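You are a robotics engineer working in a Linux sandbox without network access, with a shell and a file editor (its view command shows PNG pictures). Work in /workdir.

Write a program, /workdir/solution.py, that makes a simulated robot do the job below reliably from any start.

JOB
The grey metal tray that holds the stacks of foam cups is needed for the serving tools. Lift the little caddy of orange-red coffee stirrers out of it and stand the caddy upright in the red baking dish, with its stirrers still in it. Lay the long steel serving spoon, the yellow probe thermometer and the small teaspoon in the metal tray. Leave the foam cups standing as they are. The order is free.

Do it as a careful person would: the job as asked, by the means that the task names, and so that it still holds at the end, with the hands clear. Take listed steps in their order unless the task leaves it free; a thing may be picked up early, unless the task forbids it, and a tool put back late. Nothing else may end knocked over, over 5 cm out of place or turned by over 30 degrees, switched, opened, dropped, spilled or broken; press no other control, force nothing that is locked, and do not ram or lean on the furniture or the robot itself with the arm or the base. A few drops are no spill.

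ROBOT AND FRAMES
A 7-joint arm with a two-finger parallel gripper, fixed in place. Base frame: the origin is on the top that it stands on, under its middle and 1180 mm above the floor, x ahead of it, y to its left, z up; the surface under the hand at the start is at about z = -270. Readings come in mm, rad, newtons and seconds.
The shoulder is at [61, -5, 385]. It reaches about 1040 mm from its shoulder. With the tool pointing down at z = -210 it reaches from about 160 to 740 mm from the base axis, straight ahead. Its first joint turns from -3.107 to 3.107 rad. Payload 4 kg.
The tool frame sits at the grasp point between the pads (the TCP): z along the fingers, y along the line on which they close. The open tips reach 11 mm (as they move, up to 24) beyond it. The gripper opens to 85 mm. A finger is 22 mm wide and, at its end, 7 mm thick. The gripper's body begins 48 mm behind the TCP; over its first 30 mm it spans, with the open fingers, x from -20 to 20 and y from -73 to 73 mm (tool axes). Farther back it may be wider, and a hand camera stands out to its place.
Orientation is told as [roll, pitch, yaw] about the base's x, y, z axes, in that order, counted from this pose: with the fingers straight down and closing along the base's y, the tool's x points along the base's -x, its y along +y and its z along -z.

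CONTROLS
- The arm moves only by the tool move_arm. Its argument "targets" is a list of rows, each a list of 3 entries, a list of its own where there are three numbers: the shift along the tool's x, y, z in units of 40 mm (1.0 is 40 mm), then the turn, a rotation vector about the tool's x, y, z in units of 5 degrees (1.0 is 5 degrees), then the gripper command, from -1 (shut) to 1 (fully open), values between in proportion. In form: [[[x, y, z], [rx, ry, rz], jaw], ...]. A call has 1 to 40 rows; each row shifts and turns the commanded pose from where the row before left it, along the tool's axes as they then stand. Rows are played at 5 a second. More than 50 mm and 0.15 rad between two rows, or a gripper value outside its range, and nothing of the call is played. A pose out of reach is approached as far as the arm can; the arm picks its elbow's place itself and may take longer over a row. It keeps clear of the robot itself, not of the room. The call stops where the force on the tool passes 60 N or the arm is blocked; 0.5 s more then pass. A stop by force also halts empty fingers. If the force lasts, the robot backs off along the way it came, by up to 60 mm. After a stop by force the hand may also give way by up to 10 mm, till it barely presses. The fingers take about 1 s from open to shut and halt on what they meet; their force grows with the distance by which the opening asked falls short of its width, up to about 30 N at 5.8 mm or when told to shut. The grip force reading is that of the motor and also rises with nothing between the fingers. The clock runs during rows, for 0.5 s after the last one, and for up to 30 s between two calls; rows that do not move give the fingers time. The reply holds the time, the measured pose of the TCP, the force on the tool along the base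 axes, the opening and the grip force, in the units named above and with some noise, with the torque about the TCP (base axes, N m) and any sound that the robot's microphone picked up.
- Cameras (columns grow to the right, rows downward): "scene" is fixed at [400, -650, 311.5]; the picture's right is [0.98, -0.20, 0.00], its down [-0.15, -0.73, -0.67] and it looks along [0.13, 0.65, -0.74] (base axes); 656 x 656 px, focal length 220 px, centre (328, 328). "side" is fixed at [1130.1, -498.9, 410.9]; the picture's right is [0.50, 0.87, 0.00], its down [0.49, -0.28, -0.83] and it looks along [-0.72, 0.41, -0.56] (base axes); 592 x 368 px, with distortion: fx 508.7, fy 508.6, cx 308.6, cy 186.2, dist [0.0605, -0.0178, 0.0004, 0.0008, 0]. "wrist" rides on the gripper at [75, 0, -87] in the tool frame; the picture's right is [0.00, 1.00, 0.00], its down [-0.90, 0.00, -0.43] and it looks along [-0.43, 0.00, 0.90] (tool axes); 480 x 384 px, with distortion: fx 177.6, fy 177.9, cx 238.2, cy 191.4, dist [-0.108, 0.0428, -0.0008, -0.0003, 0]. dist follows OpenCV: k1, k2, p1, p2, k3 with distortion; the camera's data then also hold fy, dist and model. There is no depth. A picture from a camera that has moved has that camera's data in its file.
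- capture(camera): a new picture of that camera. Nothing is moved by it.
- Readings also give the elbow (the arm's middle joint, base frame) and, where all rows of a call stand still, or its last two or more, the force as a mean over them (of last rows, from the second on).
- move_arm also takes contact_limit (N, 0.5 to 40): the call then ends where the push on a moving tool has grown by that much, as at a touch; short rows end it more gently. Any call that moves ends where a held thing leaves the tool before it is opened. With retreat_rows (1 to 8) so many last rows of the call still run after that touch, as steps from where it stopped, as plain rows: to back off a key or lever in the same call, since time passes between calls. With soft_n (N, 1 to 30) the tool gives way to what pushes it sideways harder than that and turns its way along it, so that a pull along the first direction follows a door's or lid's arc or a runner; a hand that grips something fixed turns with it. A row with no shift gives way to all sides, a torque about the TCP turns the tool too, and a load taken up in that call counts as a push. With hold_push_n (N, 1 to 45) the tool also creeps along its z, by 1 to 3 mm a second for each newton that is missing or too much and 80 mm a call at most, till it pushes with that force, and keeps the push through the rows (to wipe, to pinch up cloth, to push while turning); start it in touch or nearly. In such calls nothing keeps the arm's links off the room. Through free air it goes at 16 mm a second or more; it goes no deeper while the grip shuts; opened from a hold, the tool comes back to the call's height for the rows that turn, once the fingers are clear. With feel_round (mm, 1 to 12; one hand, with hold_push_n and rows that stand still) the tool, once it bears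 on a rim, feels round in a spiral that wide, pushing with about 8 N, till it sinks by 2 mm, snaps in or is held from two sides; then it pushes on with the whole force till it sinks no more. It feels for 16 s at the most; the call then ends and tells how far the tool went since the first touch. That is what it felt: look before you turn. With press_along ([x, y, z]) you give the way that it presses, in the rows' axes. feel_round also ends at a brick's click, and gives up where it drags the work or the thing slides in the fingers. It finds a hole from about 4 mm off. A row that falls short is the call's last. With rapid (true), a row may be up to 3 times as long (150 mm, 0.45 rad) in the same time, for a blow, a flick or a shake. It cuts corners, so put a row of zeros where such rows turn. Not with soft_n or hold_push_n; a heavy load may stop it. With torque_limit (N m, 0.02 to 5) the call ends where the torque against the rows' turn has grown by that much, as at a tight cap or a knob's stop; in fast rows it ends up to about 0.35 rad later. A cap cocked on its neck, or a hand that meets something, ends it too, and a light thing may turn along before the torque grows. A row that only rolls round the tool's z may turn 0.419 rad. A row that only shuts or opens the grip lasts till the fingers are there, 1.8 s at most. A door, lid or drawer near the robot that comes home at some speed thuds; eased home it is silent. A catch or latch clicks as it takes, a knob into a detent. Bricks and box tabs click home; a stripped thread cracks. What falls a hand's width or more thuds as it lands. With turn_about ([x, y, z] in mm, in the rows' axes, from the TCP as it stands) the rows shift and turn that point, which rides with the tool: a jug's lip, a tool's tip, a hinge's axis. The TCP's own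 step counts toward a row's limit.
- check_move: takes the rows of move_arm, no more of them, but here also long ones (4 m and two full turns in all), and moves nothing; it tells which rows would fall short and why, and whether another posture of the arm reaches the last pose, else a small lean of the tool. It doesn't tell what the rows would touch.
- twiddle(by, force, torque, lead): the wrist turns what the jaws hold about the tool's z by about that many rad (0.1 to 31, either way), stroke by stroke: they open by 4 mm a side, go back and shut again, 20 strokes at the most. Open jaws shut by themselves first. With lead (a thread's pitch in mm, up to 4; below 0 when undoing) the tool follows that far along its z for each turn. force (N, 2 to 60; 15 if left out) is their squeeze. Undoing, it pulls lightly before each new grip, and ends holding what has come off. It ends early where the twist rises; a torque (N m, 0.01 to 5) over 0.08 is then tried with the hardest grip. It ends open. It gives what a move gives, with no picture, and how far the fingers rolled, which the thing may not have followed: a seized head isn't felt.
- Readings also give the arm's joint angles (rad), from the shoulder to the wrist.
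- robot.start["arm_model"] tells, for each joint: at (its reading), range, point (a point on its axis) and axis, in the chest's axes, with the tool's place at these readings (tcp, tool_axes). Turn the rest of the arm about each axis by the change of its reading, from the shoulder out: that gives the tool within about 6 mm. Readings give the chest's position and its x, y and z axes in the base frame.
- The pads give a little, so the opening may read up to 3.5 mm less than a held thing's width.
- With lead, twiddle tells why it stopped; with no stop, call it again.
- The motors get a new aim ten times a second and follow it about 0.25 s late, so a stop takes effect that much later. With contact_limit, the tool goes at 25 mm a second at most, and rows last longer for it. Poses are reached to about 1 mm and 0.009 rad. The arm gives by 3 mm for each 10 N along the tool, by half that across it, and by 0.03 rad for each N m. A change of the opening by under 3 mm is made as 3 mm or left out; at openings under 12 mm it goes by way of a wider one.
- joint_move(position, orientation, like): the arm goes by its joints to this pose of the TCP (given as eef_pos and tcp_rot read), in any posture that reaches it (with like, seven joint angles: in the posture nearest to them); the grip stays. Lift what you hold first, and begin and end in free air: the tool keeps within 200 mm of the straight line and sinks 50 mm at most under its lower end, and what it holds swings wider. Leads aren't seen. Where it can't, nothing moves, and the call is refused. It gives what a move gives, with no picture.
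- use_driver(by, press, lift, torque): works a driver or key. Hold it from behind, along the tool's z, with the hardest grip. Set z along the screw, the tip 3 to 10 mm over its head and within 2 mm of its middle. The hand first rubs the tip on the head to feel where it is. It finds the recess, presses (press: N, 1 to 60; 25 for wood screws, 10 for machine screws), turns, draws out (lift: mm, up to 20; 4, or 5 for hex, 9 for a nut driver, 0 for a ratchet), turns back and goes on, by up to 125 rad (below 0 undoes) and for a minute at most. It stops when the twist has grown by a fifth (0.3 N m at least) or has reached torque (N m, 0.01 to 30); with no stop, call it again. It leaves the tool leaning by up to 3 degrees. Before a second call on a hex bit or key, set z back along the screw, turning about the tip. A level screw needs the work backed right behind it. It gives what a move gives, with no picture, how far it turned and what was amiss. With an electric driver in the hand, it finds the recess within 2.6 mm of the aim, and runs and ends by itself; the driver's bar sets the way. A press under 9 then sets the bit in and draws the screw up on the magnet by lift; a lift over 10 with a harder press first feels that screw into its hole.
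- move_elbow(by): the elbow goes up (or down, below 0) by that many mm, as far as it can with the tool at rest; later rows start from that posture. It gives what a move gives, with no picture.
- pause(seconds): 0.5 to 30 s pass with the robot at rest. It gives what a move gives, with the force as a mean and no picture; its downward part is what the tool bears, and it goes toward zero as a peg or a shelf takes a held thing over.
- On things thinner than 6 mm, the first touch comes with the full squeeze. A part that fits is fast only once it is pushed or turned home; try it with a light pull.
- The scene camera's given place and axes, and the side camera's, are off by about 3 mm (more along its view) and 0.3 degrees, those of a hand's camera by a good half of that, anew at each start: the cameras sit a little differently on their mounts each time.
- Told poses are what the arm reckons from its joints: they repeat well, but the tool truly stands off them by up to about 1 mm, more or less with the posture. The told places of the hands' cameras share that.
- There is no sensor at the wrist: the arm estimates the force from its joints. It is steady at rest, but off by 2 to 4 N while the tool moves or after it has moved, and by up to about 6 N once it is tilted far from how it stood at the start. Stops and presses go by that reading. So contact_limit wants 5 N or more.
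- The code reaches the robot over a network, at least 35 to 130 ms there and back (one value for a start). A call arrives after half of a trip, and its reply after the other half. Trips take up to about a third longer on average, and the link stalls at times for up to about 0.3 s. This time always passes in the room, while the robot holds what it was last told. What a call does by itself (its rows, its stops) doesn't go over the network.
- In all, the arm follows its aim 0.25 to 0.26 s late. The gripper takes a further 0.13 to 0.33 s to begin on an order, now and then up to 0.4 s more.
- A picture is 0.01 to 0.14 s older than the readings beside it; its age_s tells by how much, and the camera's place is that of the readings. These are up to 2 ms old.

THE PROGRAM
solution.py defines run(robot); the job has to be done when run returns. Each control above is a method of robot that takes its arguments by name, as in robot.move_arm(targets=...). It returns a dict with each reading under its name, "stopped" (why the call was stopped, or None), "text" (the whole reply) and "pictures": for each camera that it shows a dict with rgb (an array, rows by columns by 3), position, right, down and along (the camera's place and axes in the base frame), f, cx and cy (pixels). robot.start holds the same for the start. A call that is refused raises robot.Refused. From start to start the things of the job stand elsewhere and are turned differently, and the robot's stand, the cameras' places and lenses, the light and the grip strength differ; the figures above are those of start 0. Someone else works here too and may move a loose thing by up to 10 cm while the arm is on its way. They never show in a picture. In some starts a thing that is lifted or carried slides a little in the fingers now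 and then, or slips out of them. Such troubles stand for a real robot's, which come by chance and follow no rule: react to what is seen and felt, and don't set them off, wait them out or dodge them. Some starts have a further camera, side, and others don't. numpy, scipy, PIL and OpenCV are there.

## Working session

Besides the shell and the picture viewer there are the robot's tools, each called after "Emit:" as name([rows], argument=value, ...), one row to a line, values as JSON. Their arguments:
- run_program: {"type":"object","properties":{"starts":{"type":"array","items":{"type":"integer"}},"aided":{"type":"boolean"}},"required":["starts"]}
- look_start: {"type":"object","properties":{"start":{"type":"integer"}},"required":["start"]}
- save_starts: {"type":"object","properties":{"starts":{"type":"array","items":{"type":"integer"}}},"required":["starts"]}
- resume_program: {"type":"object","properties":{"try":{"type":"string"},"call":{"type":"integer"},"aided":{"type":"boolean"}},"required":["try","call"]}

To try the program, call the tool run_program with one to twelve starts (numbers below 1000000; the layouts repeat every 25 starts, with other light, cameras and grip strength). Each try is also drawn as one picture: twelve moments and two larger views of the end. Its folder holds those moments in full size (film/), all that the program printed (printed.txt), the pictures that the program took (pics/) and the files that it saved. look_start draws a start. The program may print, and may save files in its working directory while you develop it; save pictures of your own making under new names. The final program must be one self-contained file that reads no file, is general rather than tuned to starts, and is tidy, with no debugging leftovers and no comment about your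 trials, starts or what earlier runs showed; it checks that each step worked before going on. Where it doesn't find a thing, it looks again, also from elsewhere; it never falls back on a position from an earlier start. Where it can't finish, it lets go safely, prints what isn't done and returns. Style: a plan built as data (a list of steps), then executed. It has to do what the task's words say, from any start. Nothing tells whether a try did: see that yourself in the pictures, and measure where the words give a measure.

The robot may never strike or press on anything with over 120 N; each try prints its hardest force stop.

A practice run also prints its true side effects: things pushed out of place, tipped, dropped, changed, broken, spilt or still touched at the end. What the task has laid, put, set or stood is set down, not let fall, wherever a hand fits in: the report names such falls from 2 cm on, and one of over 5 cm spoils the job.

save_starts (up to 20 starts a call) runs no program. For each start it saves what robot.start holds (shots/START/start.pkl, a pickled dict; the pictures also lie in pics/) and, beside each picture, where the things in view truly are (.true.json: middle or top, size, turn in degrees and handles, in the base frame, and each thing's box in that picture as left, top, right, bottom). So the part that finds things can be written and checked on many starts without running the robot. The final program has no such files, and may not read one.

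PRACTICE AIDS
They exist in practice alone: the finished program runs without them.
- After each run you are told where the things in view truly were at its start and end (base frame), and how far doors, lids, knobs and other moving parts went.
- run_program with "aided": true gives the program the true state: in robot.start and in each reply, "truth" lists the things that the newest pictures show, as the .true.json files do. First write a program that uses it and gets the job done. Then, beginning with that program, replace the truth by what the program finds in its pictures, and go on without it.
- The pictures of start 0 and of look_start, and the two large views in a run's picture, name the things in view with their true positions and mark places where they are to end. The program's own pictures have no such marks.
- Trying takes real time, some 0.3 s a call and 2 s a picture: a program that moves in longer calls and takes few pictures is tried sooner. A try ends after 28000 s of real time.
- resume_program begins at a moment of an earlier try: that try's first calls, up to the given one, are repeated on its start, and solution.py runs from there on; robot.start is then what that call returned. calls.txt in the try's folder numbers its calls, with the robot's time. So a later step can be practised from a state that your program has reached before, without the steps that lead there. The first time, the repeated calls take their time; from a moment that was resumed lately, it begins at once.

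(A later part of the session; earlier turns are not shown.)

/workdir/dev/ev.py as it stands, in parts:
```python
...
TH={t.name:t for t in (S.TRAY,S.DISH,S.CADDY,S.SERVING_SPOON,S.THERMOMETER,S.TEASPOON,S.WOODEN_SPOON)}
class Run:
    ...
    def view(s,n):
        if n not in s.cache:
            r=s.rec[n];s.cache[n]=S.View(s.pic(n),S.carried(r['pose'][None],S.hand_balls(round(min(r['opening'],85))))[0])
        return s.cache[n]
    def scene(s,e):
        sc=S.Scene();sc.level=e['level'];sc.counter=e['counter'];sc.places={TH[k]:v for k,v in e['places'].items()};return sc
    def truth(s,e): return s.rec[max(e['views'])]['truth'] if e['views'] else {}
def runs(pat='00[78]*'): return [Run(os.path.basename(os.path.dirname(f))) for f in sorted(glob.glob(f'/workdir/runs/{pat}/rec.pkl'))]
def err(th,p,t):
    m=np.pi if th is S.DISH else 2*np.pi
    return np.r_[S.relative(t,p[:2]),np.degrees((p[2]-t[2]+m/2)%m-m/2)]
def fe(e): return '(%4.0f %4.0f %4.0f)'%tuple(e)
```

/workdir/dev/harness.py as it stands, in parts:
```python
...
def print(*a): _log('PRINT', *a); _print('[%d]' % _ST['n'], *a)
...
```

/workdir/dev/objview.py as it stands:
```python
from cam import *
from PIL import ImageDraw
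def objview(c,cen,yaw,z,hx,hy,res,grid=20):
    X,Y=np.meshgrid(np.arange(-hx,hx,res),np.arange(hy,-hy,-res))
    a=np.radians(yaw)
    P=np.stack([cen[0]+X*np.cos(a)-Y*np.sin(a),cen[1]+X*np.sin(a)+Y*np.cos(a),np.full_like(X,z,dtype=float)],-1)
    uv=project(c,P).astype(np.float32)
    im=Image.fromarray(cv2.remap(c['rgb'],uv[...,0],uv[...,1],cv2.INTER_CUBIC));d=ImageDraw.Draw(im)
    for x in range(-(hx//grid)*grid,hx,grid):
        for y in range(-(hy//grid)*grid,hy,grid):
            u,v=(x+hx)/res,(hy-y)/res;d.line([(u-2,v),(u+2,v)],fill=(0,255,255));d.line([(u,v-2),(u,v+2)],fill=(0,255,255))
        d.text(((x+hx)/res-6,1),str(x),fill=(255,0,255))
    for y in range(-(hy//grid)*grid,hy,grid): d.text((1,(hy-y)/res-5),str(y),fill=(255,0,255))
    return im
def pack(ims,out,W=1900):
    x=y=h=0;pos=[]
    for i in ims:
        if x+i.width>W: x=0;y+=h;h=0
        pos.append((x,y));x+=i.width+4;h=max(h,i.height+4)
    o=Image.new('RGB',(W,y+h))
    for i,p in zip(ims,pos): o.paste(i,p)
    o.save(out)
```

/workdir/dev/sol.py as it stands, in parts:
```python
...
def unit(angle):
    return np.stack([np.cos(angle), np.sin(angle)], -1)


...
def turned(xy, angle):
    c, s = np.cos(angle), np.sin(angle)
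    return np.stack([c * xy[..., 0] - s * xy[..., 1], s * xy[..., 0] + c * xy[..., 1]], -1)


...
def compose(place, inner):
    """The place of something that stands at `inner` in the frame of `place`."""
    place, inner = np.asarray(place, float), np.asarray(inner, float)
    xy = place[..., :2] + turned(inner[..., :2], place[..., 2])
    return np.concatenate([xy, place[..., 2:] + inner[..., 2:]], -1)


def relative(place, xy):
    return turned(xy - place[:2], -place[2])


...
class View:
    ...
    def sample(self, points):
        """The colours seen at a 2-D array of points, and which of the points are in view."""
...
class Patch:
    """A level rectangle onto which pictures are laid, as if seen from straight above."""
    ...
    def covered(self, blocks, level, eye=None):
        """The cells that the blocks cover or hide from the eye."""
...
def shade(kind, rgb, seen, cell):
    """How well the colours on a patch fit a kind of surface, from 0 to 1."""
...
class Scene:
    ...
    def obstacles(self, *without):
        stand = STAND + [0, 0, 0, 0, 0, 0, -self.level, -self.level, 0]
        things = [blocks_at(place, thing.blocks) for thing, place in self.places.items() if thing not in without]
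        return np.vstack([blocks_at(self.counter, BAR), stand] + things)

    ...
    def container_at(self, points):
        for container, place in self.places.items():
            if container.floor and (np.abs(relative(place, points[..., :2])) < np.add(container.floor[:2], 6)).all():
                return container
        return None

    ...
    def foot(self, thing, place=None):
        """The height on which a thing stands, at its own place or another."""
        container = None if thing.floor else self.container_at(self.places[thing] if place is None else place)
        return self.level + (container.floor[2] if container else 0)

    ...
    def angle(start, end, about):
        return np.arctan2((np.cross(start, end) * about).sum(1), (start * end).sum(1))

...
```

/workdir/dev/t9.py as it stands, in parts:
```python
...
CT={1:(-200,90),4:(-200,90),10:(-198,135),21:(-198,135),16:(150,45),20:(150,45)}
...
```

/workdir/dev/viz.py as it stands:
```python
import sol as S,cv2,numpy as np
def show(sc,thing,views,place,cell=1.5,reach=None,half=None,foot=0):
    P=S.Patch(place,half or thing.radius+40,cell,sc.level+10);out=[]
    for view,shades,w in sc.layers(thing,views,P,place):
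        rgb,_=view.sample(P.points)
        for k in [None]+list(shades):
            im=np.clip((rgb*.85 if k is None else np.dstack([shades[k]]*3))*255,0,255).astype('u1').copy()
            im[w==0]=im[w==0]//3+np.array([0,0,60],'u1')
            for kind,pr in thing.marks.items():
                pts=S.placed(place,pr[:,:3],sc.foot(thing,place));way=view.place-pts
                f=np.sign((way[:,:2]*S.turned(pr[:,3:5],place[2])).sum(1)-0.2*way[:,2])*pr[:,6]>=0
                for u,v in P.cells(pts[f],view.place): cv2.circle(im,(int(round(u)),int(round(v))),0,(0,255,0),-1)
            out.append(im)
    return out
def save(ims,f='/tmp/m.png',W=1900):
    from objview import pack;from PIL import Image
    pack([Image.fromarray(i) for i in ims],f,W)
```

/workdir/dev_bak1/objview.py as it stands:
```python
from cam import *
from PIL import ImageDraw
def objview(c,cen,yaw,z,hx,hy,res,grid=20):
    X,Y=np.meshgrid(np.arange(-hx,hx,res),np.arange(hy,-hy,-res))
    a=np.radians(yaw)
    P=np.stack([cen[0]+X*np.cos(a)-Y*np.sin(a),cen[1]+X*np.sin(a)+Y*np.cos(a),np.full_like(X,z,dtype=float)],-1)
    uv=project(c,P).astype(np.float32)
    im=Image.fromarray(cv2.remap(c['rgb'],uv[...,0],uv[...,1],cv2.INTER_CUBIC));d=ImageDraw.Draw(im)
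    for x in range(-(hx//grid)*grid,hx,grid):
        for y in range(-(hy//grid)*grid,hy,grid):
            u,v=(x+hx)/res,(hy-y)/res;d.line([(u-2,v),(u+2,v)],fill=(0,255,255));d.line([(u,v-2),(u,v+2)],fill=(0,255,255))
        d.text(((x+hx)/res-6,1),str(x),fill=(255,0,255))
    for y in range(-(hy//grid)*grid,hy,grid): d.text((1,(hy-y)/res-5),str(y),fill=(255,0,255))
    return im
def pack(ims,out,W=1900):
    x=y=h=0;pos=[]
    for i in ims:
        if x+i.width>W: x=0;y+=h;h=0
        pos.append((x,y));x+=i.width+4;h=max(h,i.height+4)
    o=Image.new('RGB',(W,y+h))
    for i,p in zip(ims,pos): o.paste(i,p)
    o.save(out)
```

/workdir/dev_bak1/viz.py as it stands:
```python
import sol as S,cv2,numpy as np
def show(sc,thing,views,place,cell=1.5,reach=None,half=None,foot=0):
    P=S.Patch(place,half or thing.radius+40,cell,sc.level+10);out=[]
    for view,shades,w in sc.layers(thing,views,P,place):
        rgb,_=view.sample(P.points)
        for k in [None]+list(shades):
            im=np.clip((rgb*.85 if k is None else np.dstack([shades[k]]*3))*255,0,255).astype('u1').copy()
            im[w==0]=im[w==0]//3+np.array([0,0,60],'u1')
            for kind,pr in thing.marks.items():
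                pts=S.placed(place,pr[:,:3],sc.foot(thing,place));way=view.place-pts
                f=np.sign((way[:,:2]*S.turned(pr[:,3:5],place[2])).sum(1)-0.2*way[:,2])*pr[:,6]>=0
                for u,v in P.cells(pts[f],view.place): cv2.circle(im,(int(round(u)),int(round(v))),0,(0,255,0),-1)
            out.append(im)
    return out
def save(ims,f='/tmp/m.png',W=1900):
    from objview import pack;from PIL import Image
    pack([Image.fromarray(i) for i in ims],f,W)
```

View /tmp/m.png

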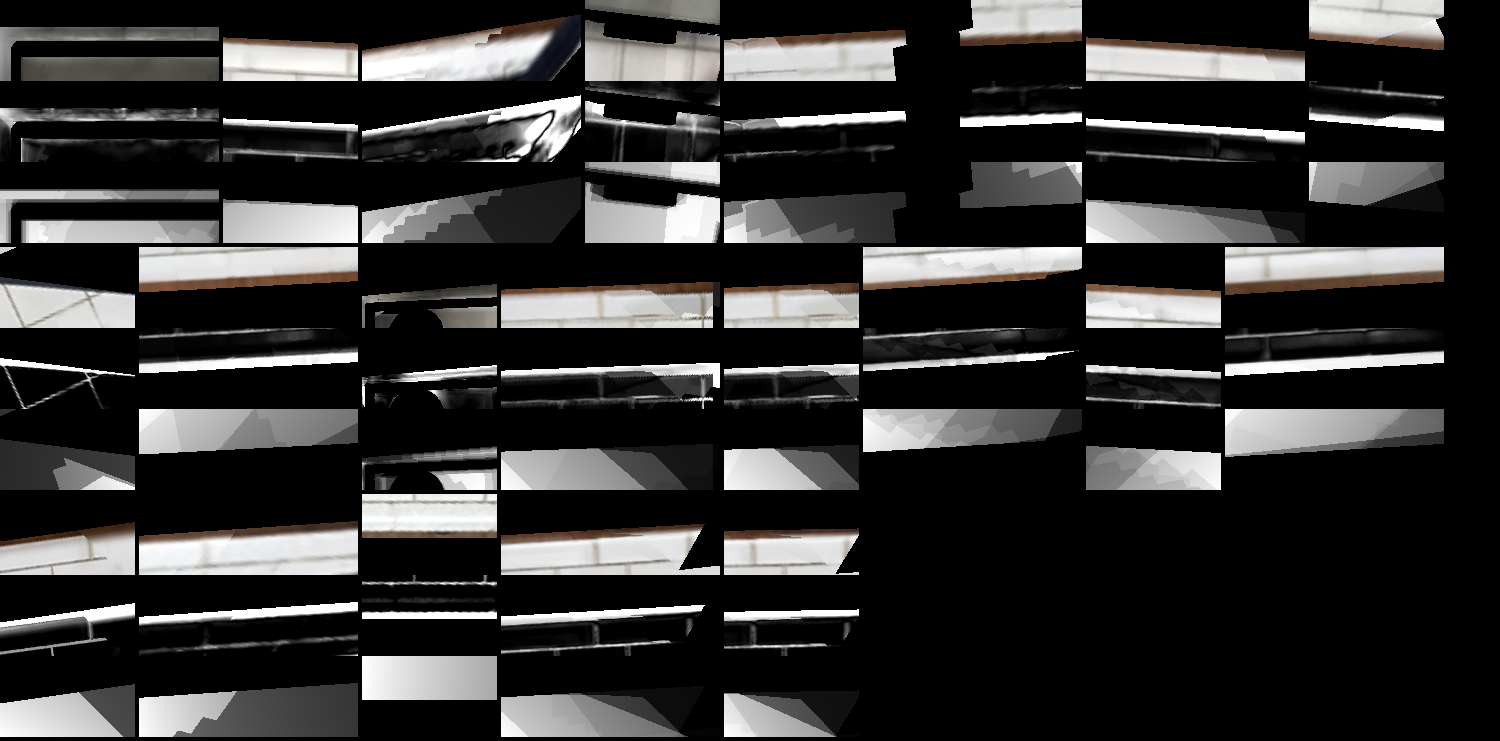

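```bash
cd /workdir/runs; grep -h check_hold 00[78]*/log.txt | sed 's/.*belief err/ /' | tr '\n' ';' | sed 's/  */ /g' | cut -c1-2200; echo; cd ../dev; python3 - <<'E'
from ev import *
for R in runs():
    prev=None;out=[]
    for n,r in sorted(R.rec.items()):
        if prev:
            for k,p in r['truth'].items():
                if k in prev['truth'] and np.hypot(*(p-prev['truth'][k])[:2])>6:
                    h=[x['hold'][0] for x in (prev,r) if x['hold']]
                    if k not in h: out.append('%s@%d %s z%.0f'%(k[:8],n,fe(err(None,p,prev['truth'][k])).replace('  ',' '),r['pose'][2]))
        prev=r
    print(R.name,out)
E
grep -c "left the tool" ../runs/00[78]*/log.txt | tr '\n' ' '
```

```text
 (0.0 3.8 0.5) tz (-168.0, 0); (2.0 0.2 0.1) tz (-209.0, 3); (-0.9 0.9 -0.2) tz (-207.0, 1); (-0.5 -2.0 -0.7) tz (-210.0, 5); (0.2 0.8 -0.3) tz (98.0, 4); (0.2 0.5 0.1) tz (62.0, 0); (-2.8 0.4 0.2) tz (61.0, 1); (-5.9 1.8 8.9) tz (60.0, 89); (-0.4 0.6 0.1) tz (104.0, 1); (1.8 0.4 -0.1) tz (64.0, 1); (-1.9 0.5 0.2) tz (60.0, 0); (2.9 0.5 2.0) tz (60.0, 7); (-0.2 1.3 -0.9) tz (-166.0, 1); (-0.6 -0.2 -0.1) tz (-211.0, 1); (-1.1 -0.4 -1.0) tz (-205.0, 3); (0.5 -0.4 0.6) tz (-212.0, 2); (0.2 -1.6 0.0) tz (94.0, 10); (-3.7 -1.2 -3.4) tz (61.0, 18); (-3.6 -1.8 -3.4) tz (63.0, 18); (-0.4 1.3 0.4) tz (62.0, 4); (-0.4 -1.6 -0.3) tz (-165.0, 0); (1.1 1.4 -0.3) tz (-211.0, 3); (0.2 2.5 1.2) tz (-210.0, 3); (-1.9 -0.9 2.3) tz (-210.0, 13); (-0.1 -0.9 0.0) tz (-166.0, 0); (-6.3 -1.2 -0.7) tz (-208.0, 10); (-0.1 0.0 0.4) tz (-166.0, 1); (0.1 0.2 -0.8) tz (-208.0, 4); (-2.7 3.3 -1.2) tz (-209.0, 2); (2.7 0.2 -0.0) tz (-211.0, 2); (0.6 -0.6 0.4) tz (-178.0, 1); (-0.4 -0.1 1.2) tz (-207.0, 1); (-2.4 -0.7 0.6) tz (-207.0, 0); (1.0 -1.3 -1.9) tz (-212.0, 18); (-0.2 1.0 -0.8) tz (103.0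, 1); (1.3 -3.2 -0.4) tz (62.0, 1); (-1.9 0.1 -0.3) tz (62.0, 0); (-0.5 1.9 3.4) tz (59.0, 15); (-0.4 -1.4 -0.3) tz (-167.0, 1); (-3.7 1.7 -1.2) tz (-213.0, 1); (-1.5 0.5 0.2) tz (-210.0, 0); (0.8 0.8 2.8) tz (-209.0, 16);

007_start0 ['serving @43 ( 71  22  3) z-208', 'serving @47 ( 19  4  0) z-80']
008_start26 ['probe th@63 ( 35  89 -44) z192', 'teaspoon@107 ( 45  31 -39) z193', 'teaspoon@120 ( 60  83 -29) z193']
008_start29 []
008_start32 []
008_start35 ['serving @48 ( -27  -4  2) z182', 'probe th@83 (  5 -60  29) z182']
008_start38 ['probe th@71 ( 12 -58  29) z-77', 'teaspoon@92 ( 63  45  7) z-212']
008_start39 []
008_start41 []
008_start44 ['serving @56 ( -8  -1  4) z-78', 'teaspoon@106 ( -6 -45  -5) z-78']
008_start46 []
008_start49 []
../runs/007_start0/log.txt:0 ../runs/008_start26/log.txt:6 ../runs/008_start29/log.txt:0 ../runs/008_start32/log.txt:0 ../runs/008_start35/log.txt:2 ../runs/008_start38/log.txt:0 ../runs/008_start39/log.txt:0 ../runs/008_start41/log.txt:0 ../runs/008_start44/log.txt:4 ../runs/008_start46/log.txt:0 ../runs/008_start49/log.txt:0 
```

```bash
cd /workdir/dev; cat > v3.py <<'E'
from ev import *
import viz,sys,cv2
name,op,inside,cell=sys.argv[1],sys.argv[2],int(sys.argv[3]),float(sys.argv[4]);hx,hy=map(float,sys.argv[5:7])
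ims=[]
for R in runs(sys.argv[7] if sys.argv[7:] else '00[78]*'):
  for e in R.ev:
    th=TH[e['thing']]
    if e['op']!=op or not th.name.startswith(name): continue
    sc=R.scene(e);T=R.truth(e)[th.name];c=sc.container_at(T)
    if inside>=0 and (c is (S.DISH if th is S.CADDY else S.TRAY))!=inside: continue
    v=R.view(e['views'][-1]);P=S.Patch(T,(hx,hy),cell,sc.foot(th,T)+(45 if th is S.CADDY else 8))
    rgb,seen=v.sample(P.points);im=np.clip(rgb*220,0,255).astype('u1');im[~seen]//=2
    cv2.putText(im,R.name[-2:]+':%d'%e['views'][-1],(2,10),0,.35,(255,0,255));ims.append(im)
viz.save(ims,W=1900)
E
python3 v3.py serv update -1 1 155 50; cp /tmp/m.png /tmp/a.png; python3 v3.py tea update -1 0.7 90 35; cp /tmp/m.png /tmp/b.png; python3 -c "
from objview import pack;from PIL import Image
pack([Image.open('/tmp/a.png'),Image.open('/tmp/b.png')],'/tmp/m.png')"
```

```text
(no output)
```

View /tmp/m.png

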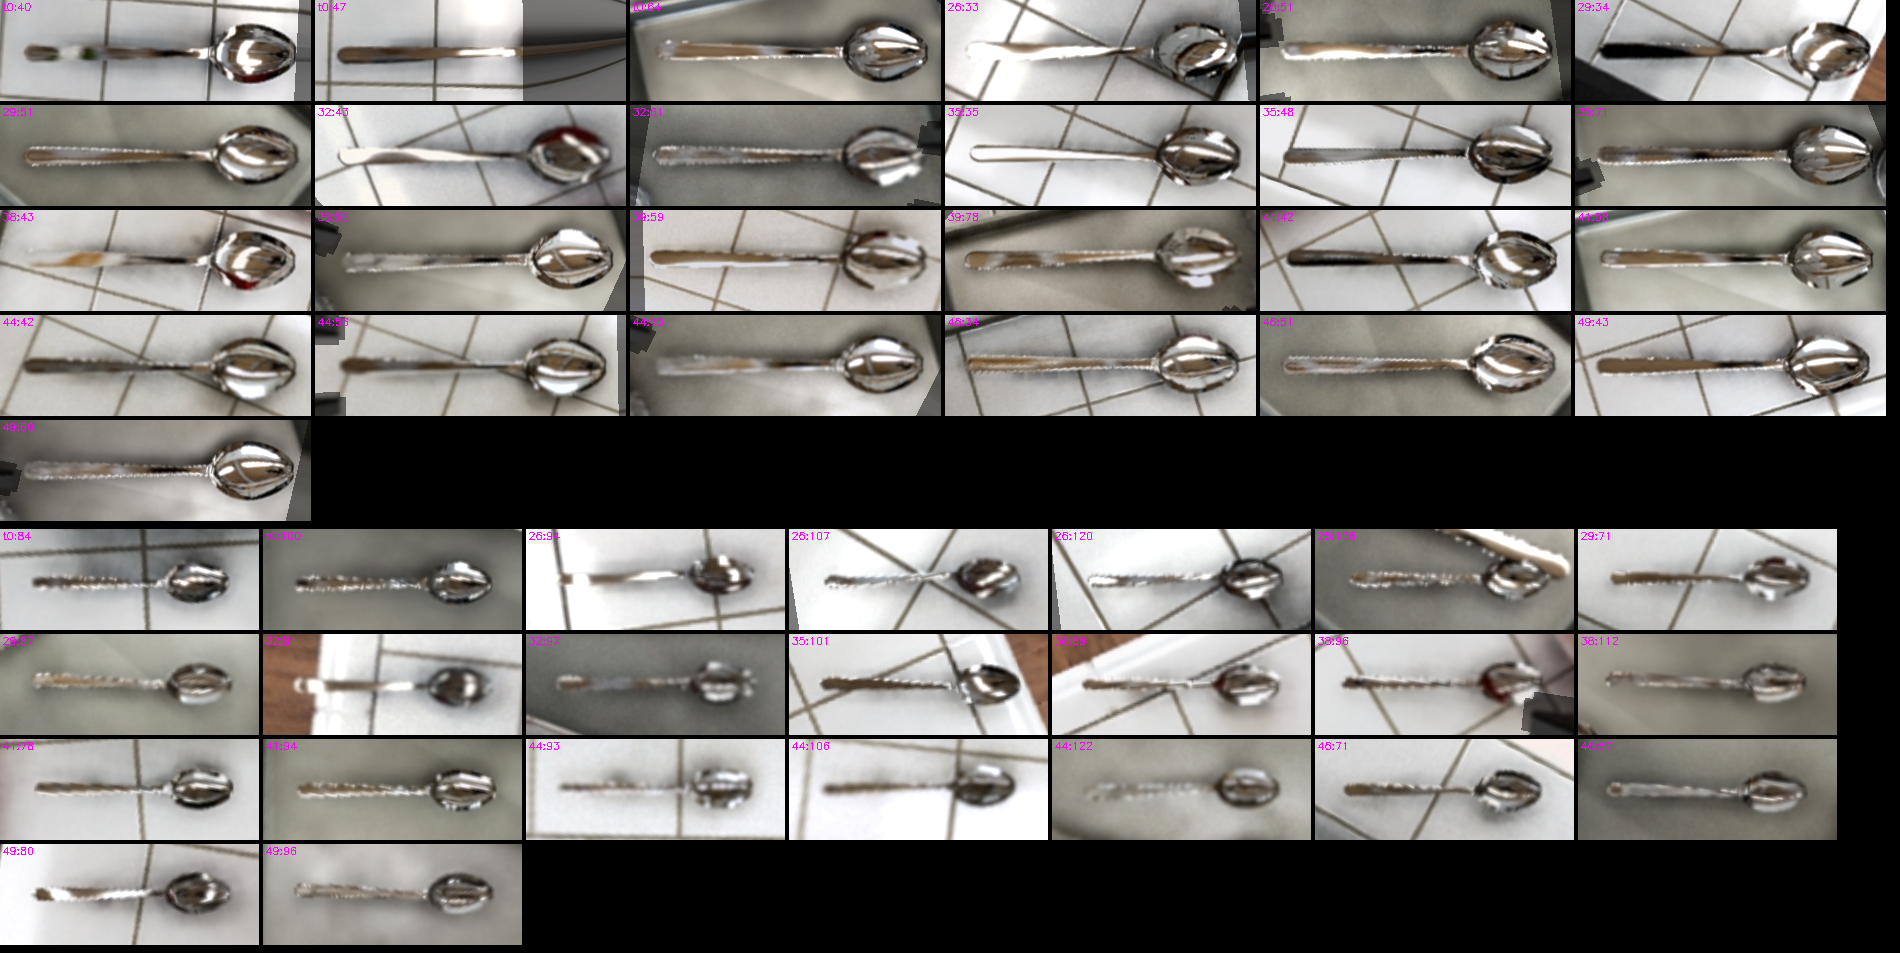

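```bash
cd /workdir/dev; python3 v3.py stir update -1 0.8 65 65; cp /tmp/m.png /tmp/a.png; python3 v3.py stir confirm -1 0.8 65 65; cp /tmp/m.png /tmp/b.png; python3 v3.py tea confirm -1 0.8 90 40; cp /tmp/m.png /tmp/c.png; python3 v3.py serv confirm -1 1.2 150 50; python3 -c "
from objview import pack;from PIL import Image
pack([Image.open('/tmp/%s.png'%k) for k in 'abcm'],'/tmp/m.png')"
```

```text
(no output)
```

View /tmp/m.png

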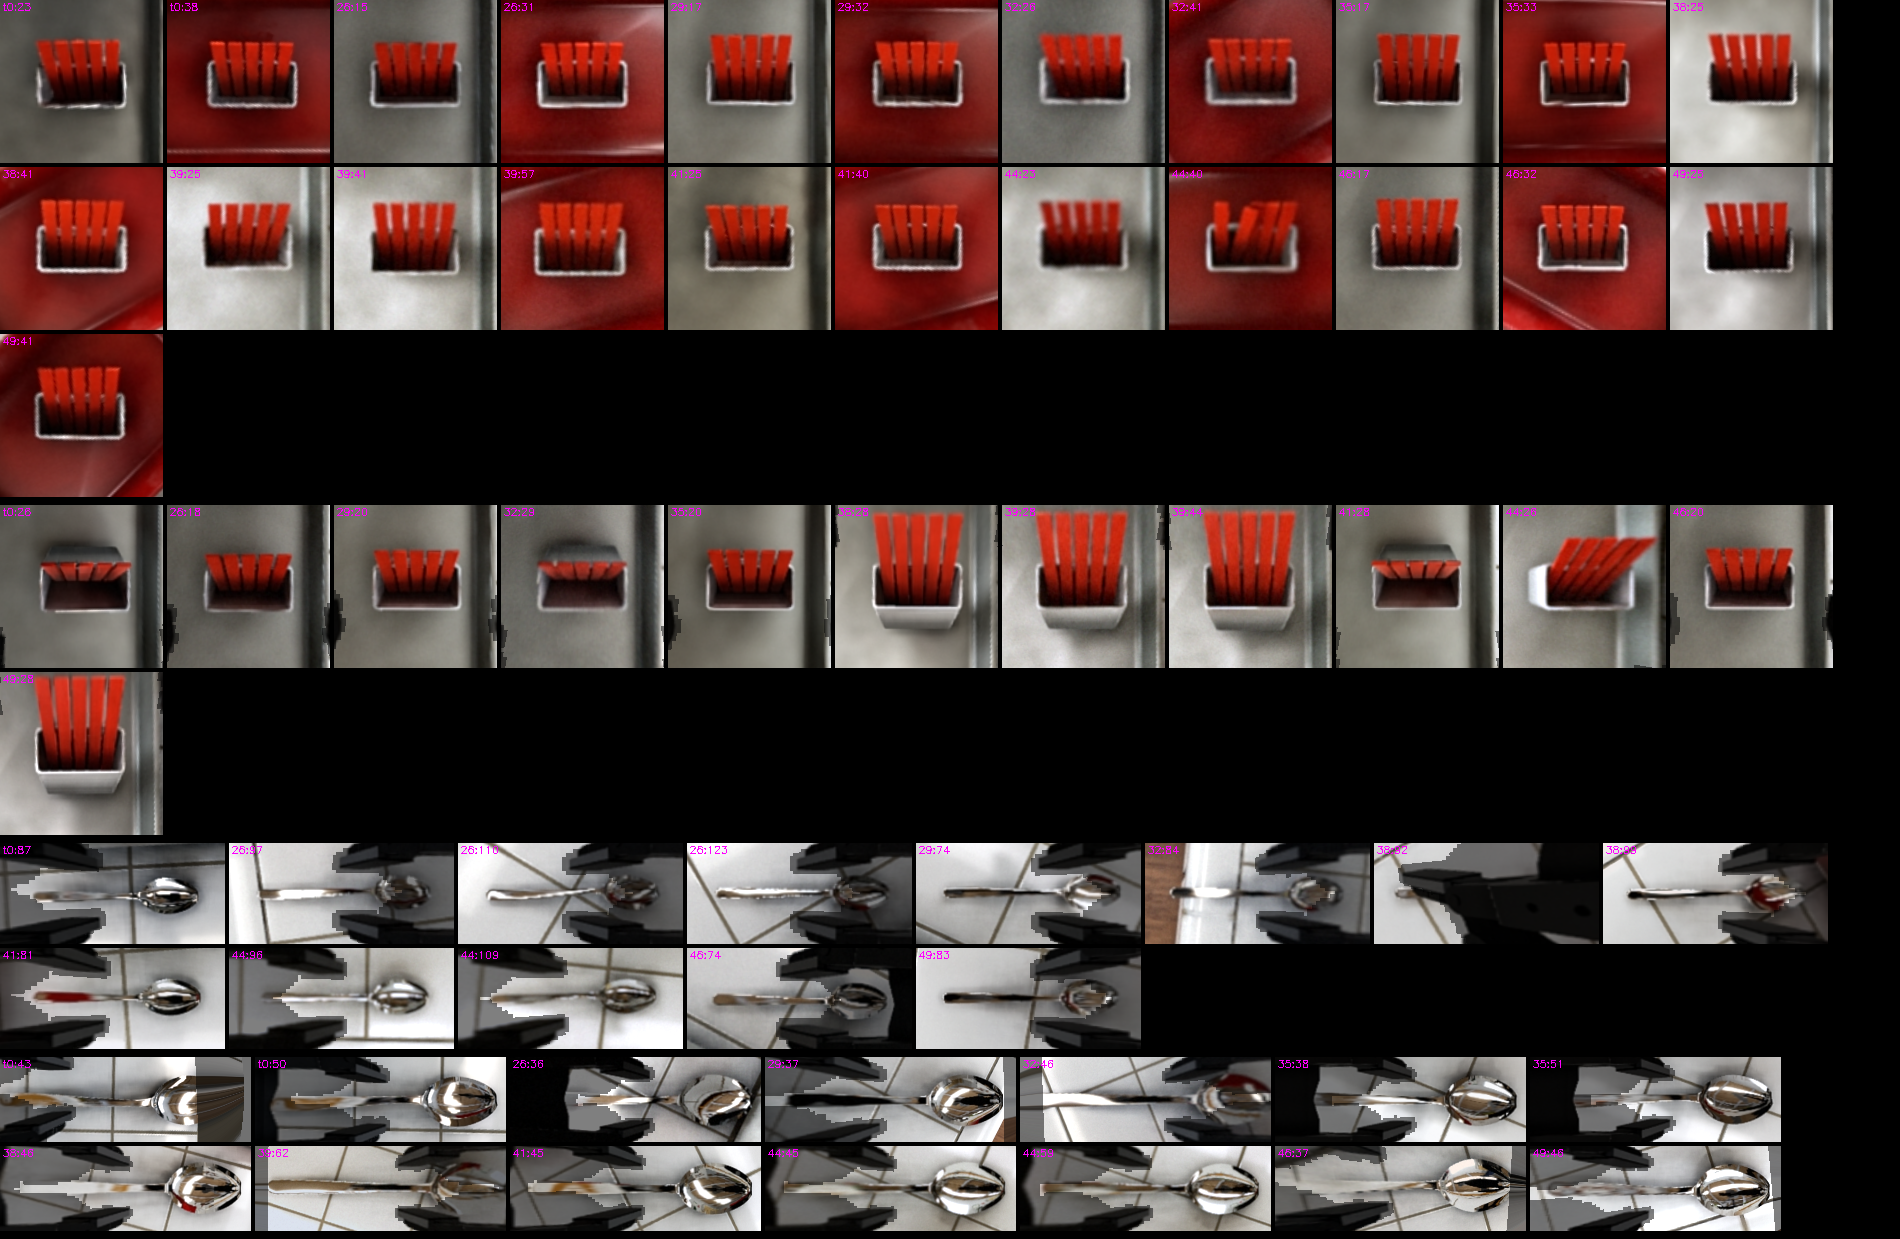

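```bash
cd /workdir/dev; cat > v4.py <<'E'
from ev import *
import cv2
for R in runs():
    e=[e for e in R.ev if e['op']=='search'][-1];sc=R.scene(e);T=R.truth(e)
    V=[R.view(n) for n in e['views'] if R.rec[n]['cam']=='wrist']
    mid=S.compose(sc.counter,(286,S.relative(sc.counter,sc.places[S.DISH][:2])[1],0))
    P=S.Patch(mid,(286,800),2,sc.level);num=den=0
    for v in V:
        rgb,seen=v.sample(P.points);way=v.place-P.points
        seen&=~P.covered(sc.obstacles(),sc.level,v.place)
        w=seen*(300**2*way[...,2]/np.linalg.norm(way,axis=-1)**3)**2
        g=rgb.mean(-1);d=np.clip(cv2.morphologyEx(g,cv2.MORPH_BLACKHAT,np.ones((7,7))),0,.3);num=num+d*w;den=den+w
    m=num/(den+1e-3);xy=S.relative(sc.counter,P.points[...,:2]).reshape(-1,2);m=m.ravel();k=m>0.04;xy,m=xy[k],m[k]
    out=[]
    for ax in (0,1):
        best=max((abs(z:=(m*np.exp(2j*np.pi*S.turned(xy,-y)[:,ax]/p)).sum())/m.sum(),p,np.degrees(y+sc.counter[2]),np.angle(z)*p/2/np.pi) for p in np.arange(104,112,.25) for y in np.radians(np.arange(-1,1.01,.1)))
        out.append('%.2f pitch %.2f yaw %.2f phase %.1f'%best)
    print(R.name,'lvl %.1f'%sc.level,'ctr %.1f %.2f'%(sc.counter[:2]@S.unit(sc.counter[2]),np.degrees(sc.counter[2])),out)
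E
python3 v4.py
```

```text
007_start0 lvl -273.0 ctr 153.4 0.00 ['0.43 pitch 108.25 yaw 0.10 phase -6.2', '0.44 pitch 108.50 yaw 0.10 phase 52.7']
008_start26 lvl -3.8 ctr -197.0 90.00 ['0.45 pitch 109.25 yaw 89.80 phase -7.5', '0.40 pitch 107.50 yaw 90.50 phase 37.3']
008_start29 lvl 0.2 ctr -194.5 89.80 ['0.34 pitch 111.75 yaw 89.10 phase -11.0', '0.36 pitch 108.00 yaw 90.10 phase 38.4']
008_start32 lvl -274.1 ctr 154.8 0.00 ['0.38 pitch 108.25 yaw 0.10 phase -5.3', '0.48 pitch 108.25 yaw -0.40 phase 51.3']
008_start35 lvl 1.4 ctr -200.5 135.00 ['0.46 pitch 105.25 yaw 135.40 phase 4.4', '0.35 pitch 108.00 yaw 135.40 phase 39.7']
008_start38 lvl -272.4 ctr 159.7 0.00 ['0.32 pitch 111.75 yaw 0.20 phase -17.4', '0.42 pitch 108.50 yaw -0.10 phase 0.8']
008_start39 lvl -273.3 ctr 155.2 0.00 ['0.44 pitch 109.00 yaw -0.00 phase -9.4', '0.46 pitch 108.50 yaw -0.00 phase 50.7']
008_start41 lvl -270.6 ctr 154.4 45.00 ['0.41 pitch 107.75 yaw 45.10 phase -3.5', '0.46 pitch 108.25 yaw 44.70 phase -47.0']
008_start44 lvl -275.4 ctr 157.5 0.00 ['0.26 pitch 111.75 yaw 0.20 phase -19.1', '0.36 pitch 108.00 yaw -0.20 phase 52.8']
008_start46 lvl -1.0 ctr -194.7 135.00 ['0.30 pitch 111.75 yaw 135.00 phase -15.7', '0.34 pitch 108.00 yaw 134.90 phase 39.8']
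008_start49 lvl -273.3 ctr 156.1 0.00 ['0.35 pitch 111.75 yaw 0.10 phase -18.1', '0.38 pitch 108.00 yaw -0.30 phase -53.8']
```

```bash
cd /workdir/dev; cat > v4.py <<'E'
from ev import *
import cv2
from scipy.signal import find_peaks
from t9 import CT
for R in runs():
    e=[e for e in R.ev if e['op']=='search'][-1];sc=R.scene(e);s=int(R.name.split('start')[1])%25
    o,a=CT.get(s,(150,0));a=np.radians(a);sc.counter=np.r_[S.unit(a)*o,a];sc.level=round(sc.level/270)*270
    V=[R.view(n) for n in e['views'] if R.rec[n]['cam']=='wrist']
    mid=S.compose(sc.counter,(300,S.relative(sc.counter,sc.places[S.DISH][:2])[1],0))
    P=S.Patch(mid,(300,600),1,sc.level);num=den=br=0
    for v in V:
        rgb,seen=v.sample(P.points);way=v.place-P.points
        seen&=~cv2.dilate(P.covered(sc.obstacles(),sc.level,v.place).astype('u1'),np.ones((15,15))).astype(bool)
        w=seen*(300**2*way[...,2]/np.linalg.norm(way,axis=-1)**3)**2
        g=rgb.mean(-1);d=np.clip(cv2.morphologyEx(g,cv2.MORPH_BLACKHAT,np.ones((13,13))),0,.3);num=num+d*w;den=den+w;br=br+w*S.shade('brown',rgb,seen,1)
    p=num.sum(0)/(den.sum(0)+1e-3);q=num.sum(1)/(den.sum(1)+1e-3);b=br.sum(0)/(den.sum(0)+1e-3)
    print(R.name,find_peaks(p,prominence=0.04,distance=10)[0],'edge',540+np.argmax(b[540:]>.5),np.diff(find_peaks(q,prominence=0.05,distance=60)[0]))
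E
python3 v4.py
```

```text
007_start0 [104 211 319 427 536] edge 578 [107 109 108 107 108 109 108 107 109 107]
008_start26 [106 213 321 429 536 565] edge 580 [107 108 108 108 107 106 108 107 109]
008_start29 [104 212 320 428 536] edge 579 [108 108 109 108 108 108 108 108 107]
008_start32 [108 214 321 429 536] edge 579 [108 107 108 108 216 109 108 108 107]
008_start35 [101 209 318 426 533] edge 576 [109 108 107 109 108 108 108 108 107]
008_start38 [106 214 322 430 537] edge 580 [108 108 108 109 217 108 108 108 108]
008_start39 [108 216 323 432 540] edge 582 [108 109 108 108 109 108 108 109 108 108]
008_start41 [106 214 322 430 538] edge 580 [108 108 109 108 109 108 108 108 108 108]
008_start44 [102 209 317 424 531] edge 574 [108 107 108 108 108 108 107 108 108 108]
008_start46 [102 210 317 425 533] edge 576 [108 108 107 109 108 108 108 107 107 107]
008_start49 [104 212 319 427 535] edge 577 [108 109 108 107 108 108 109 108 108 108]
```

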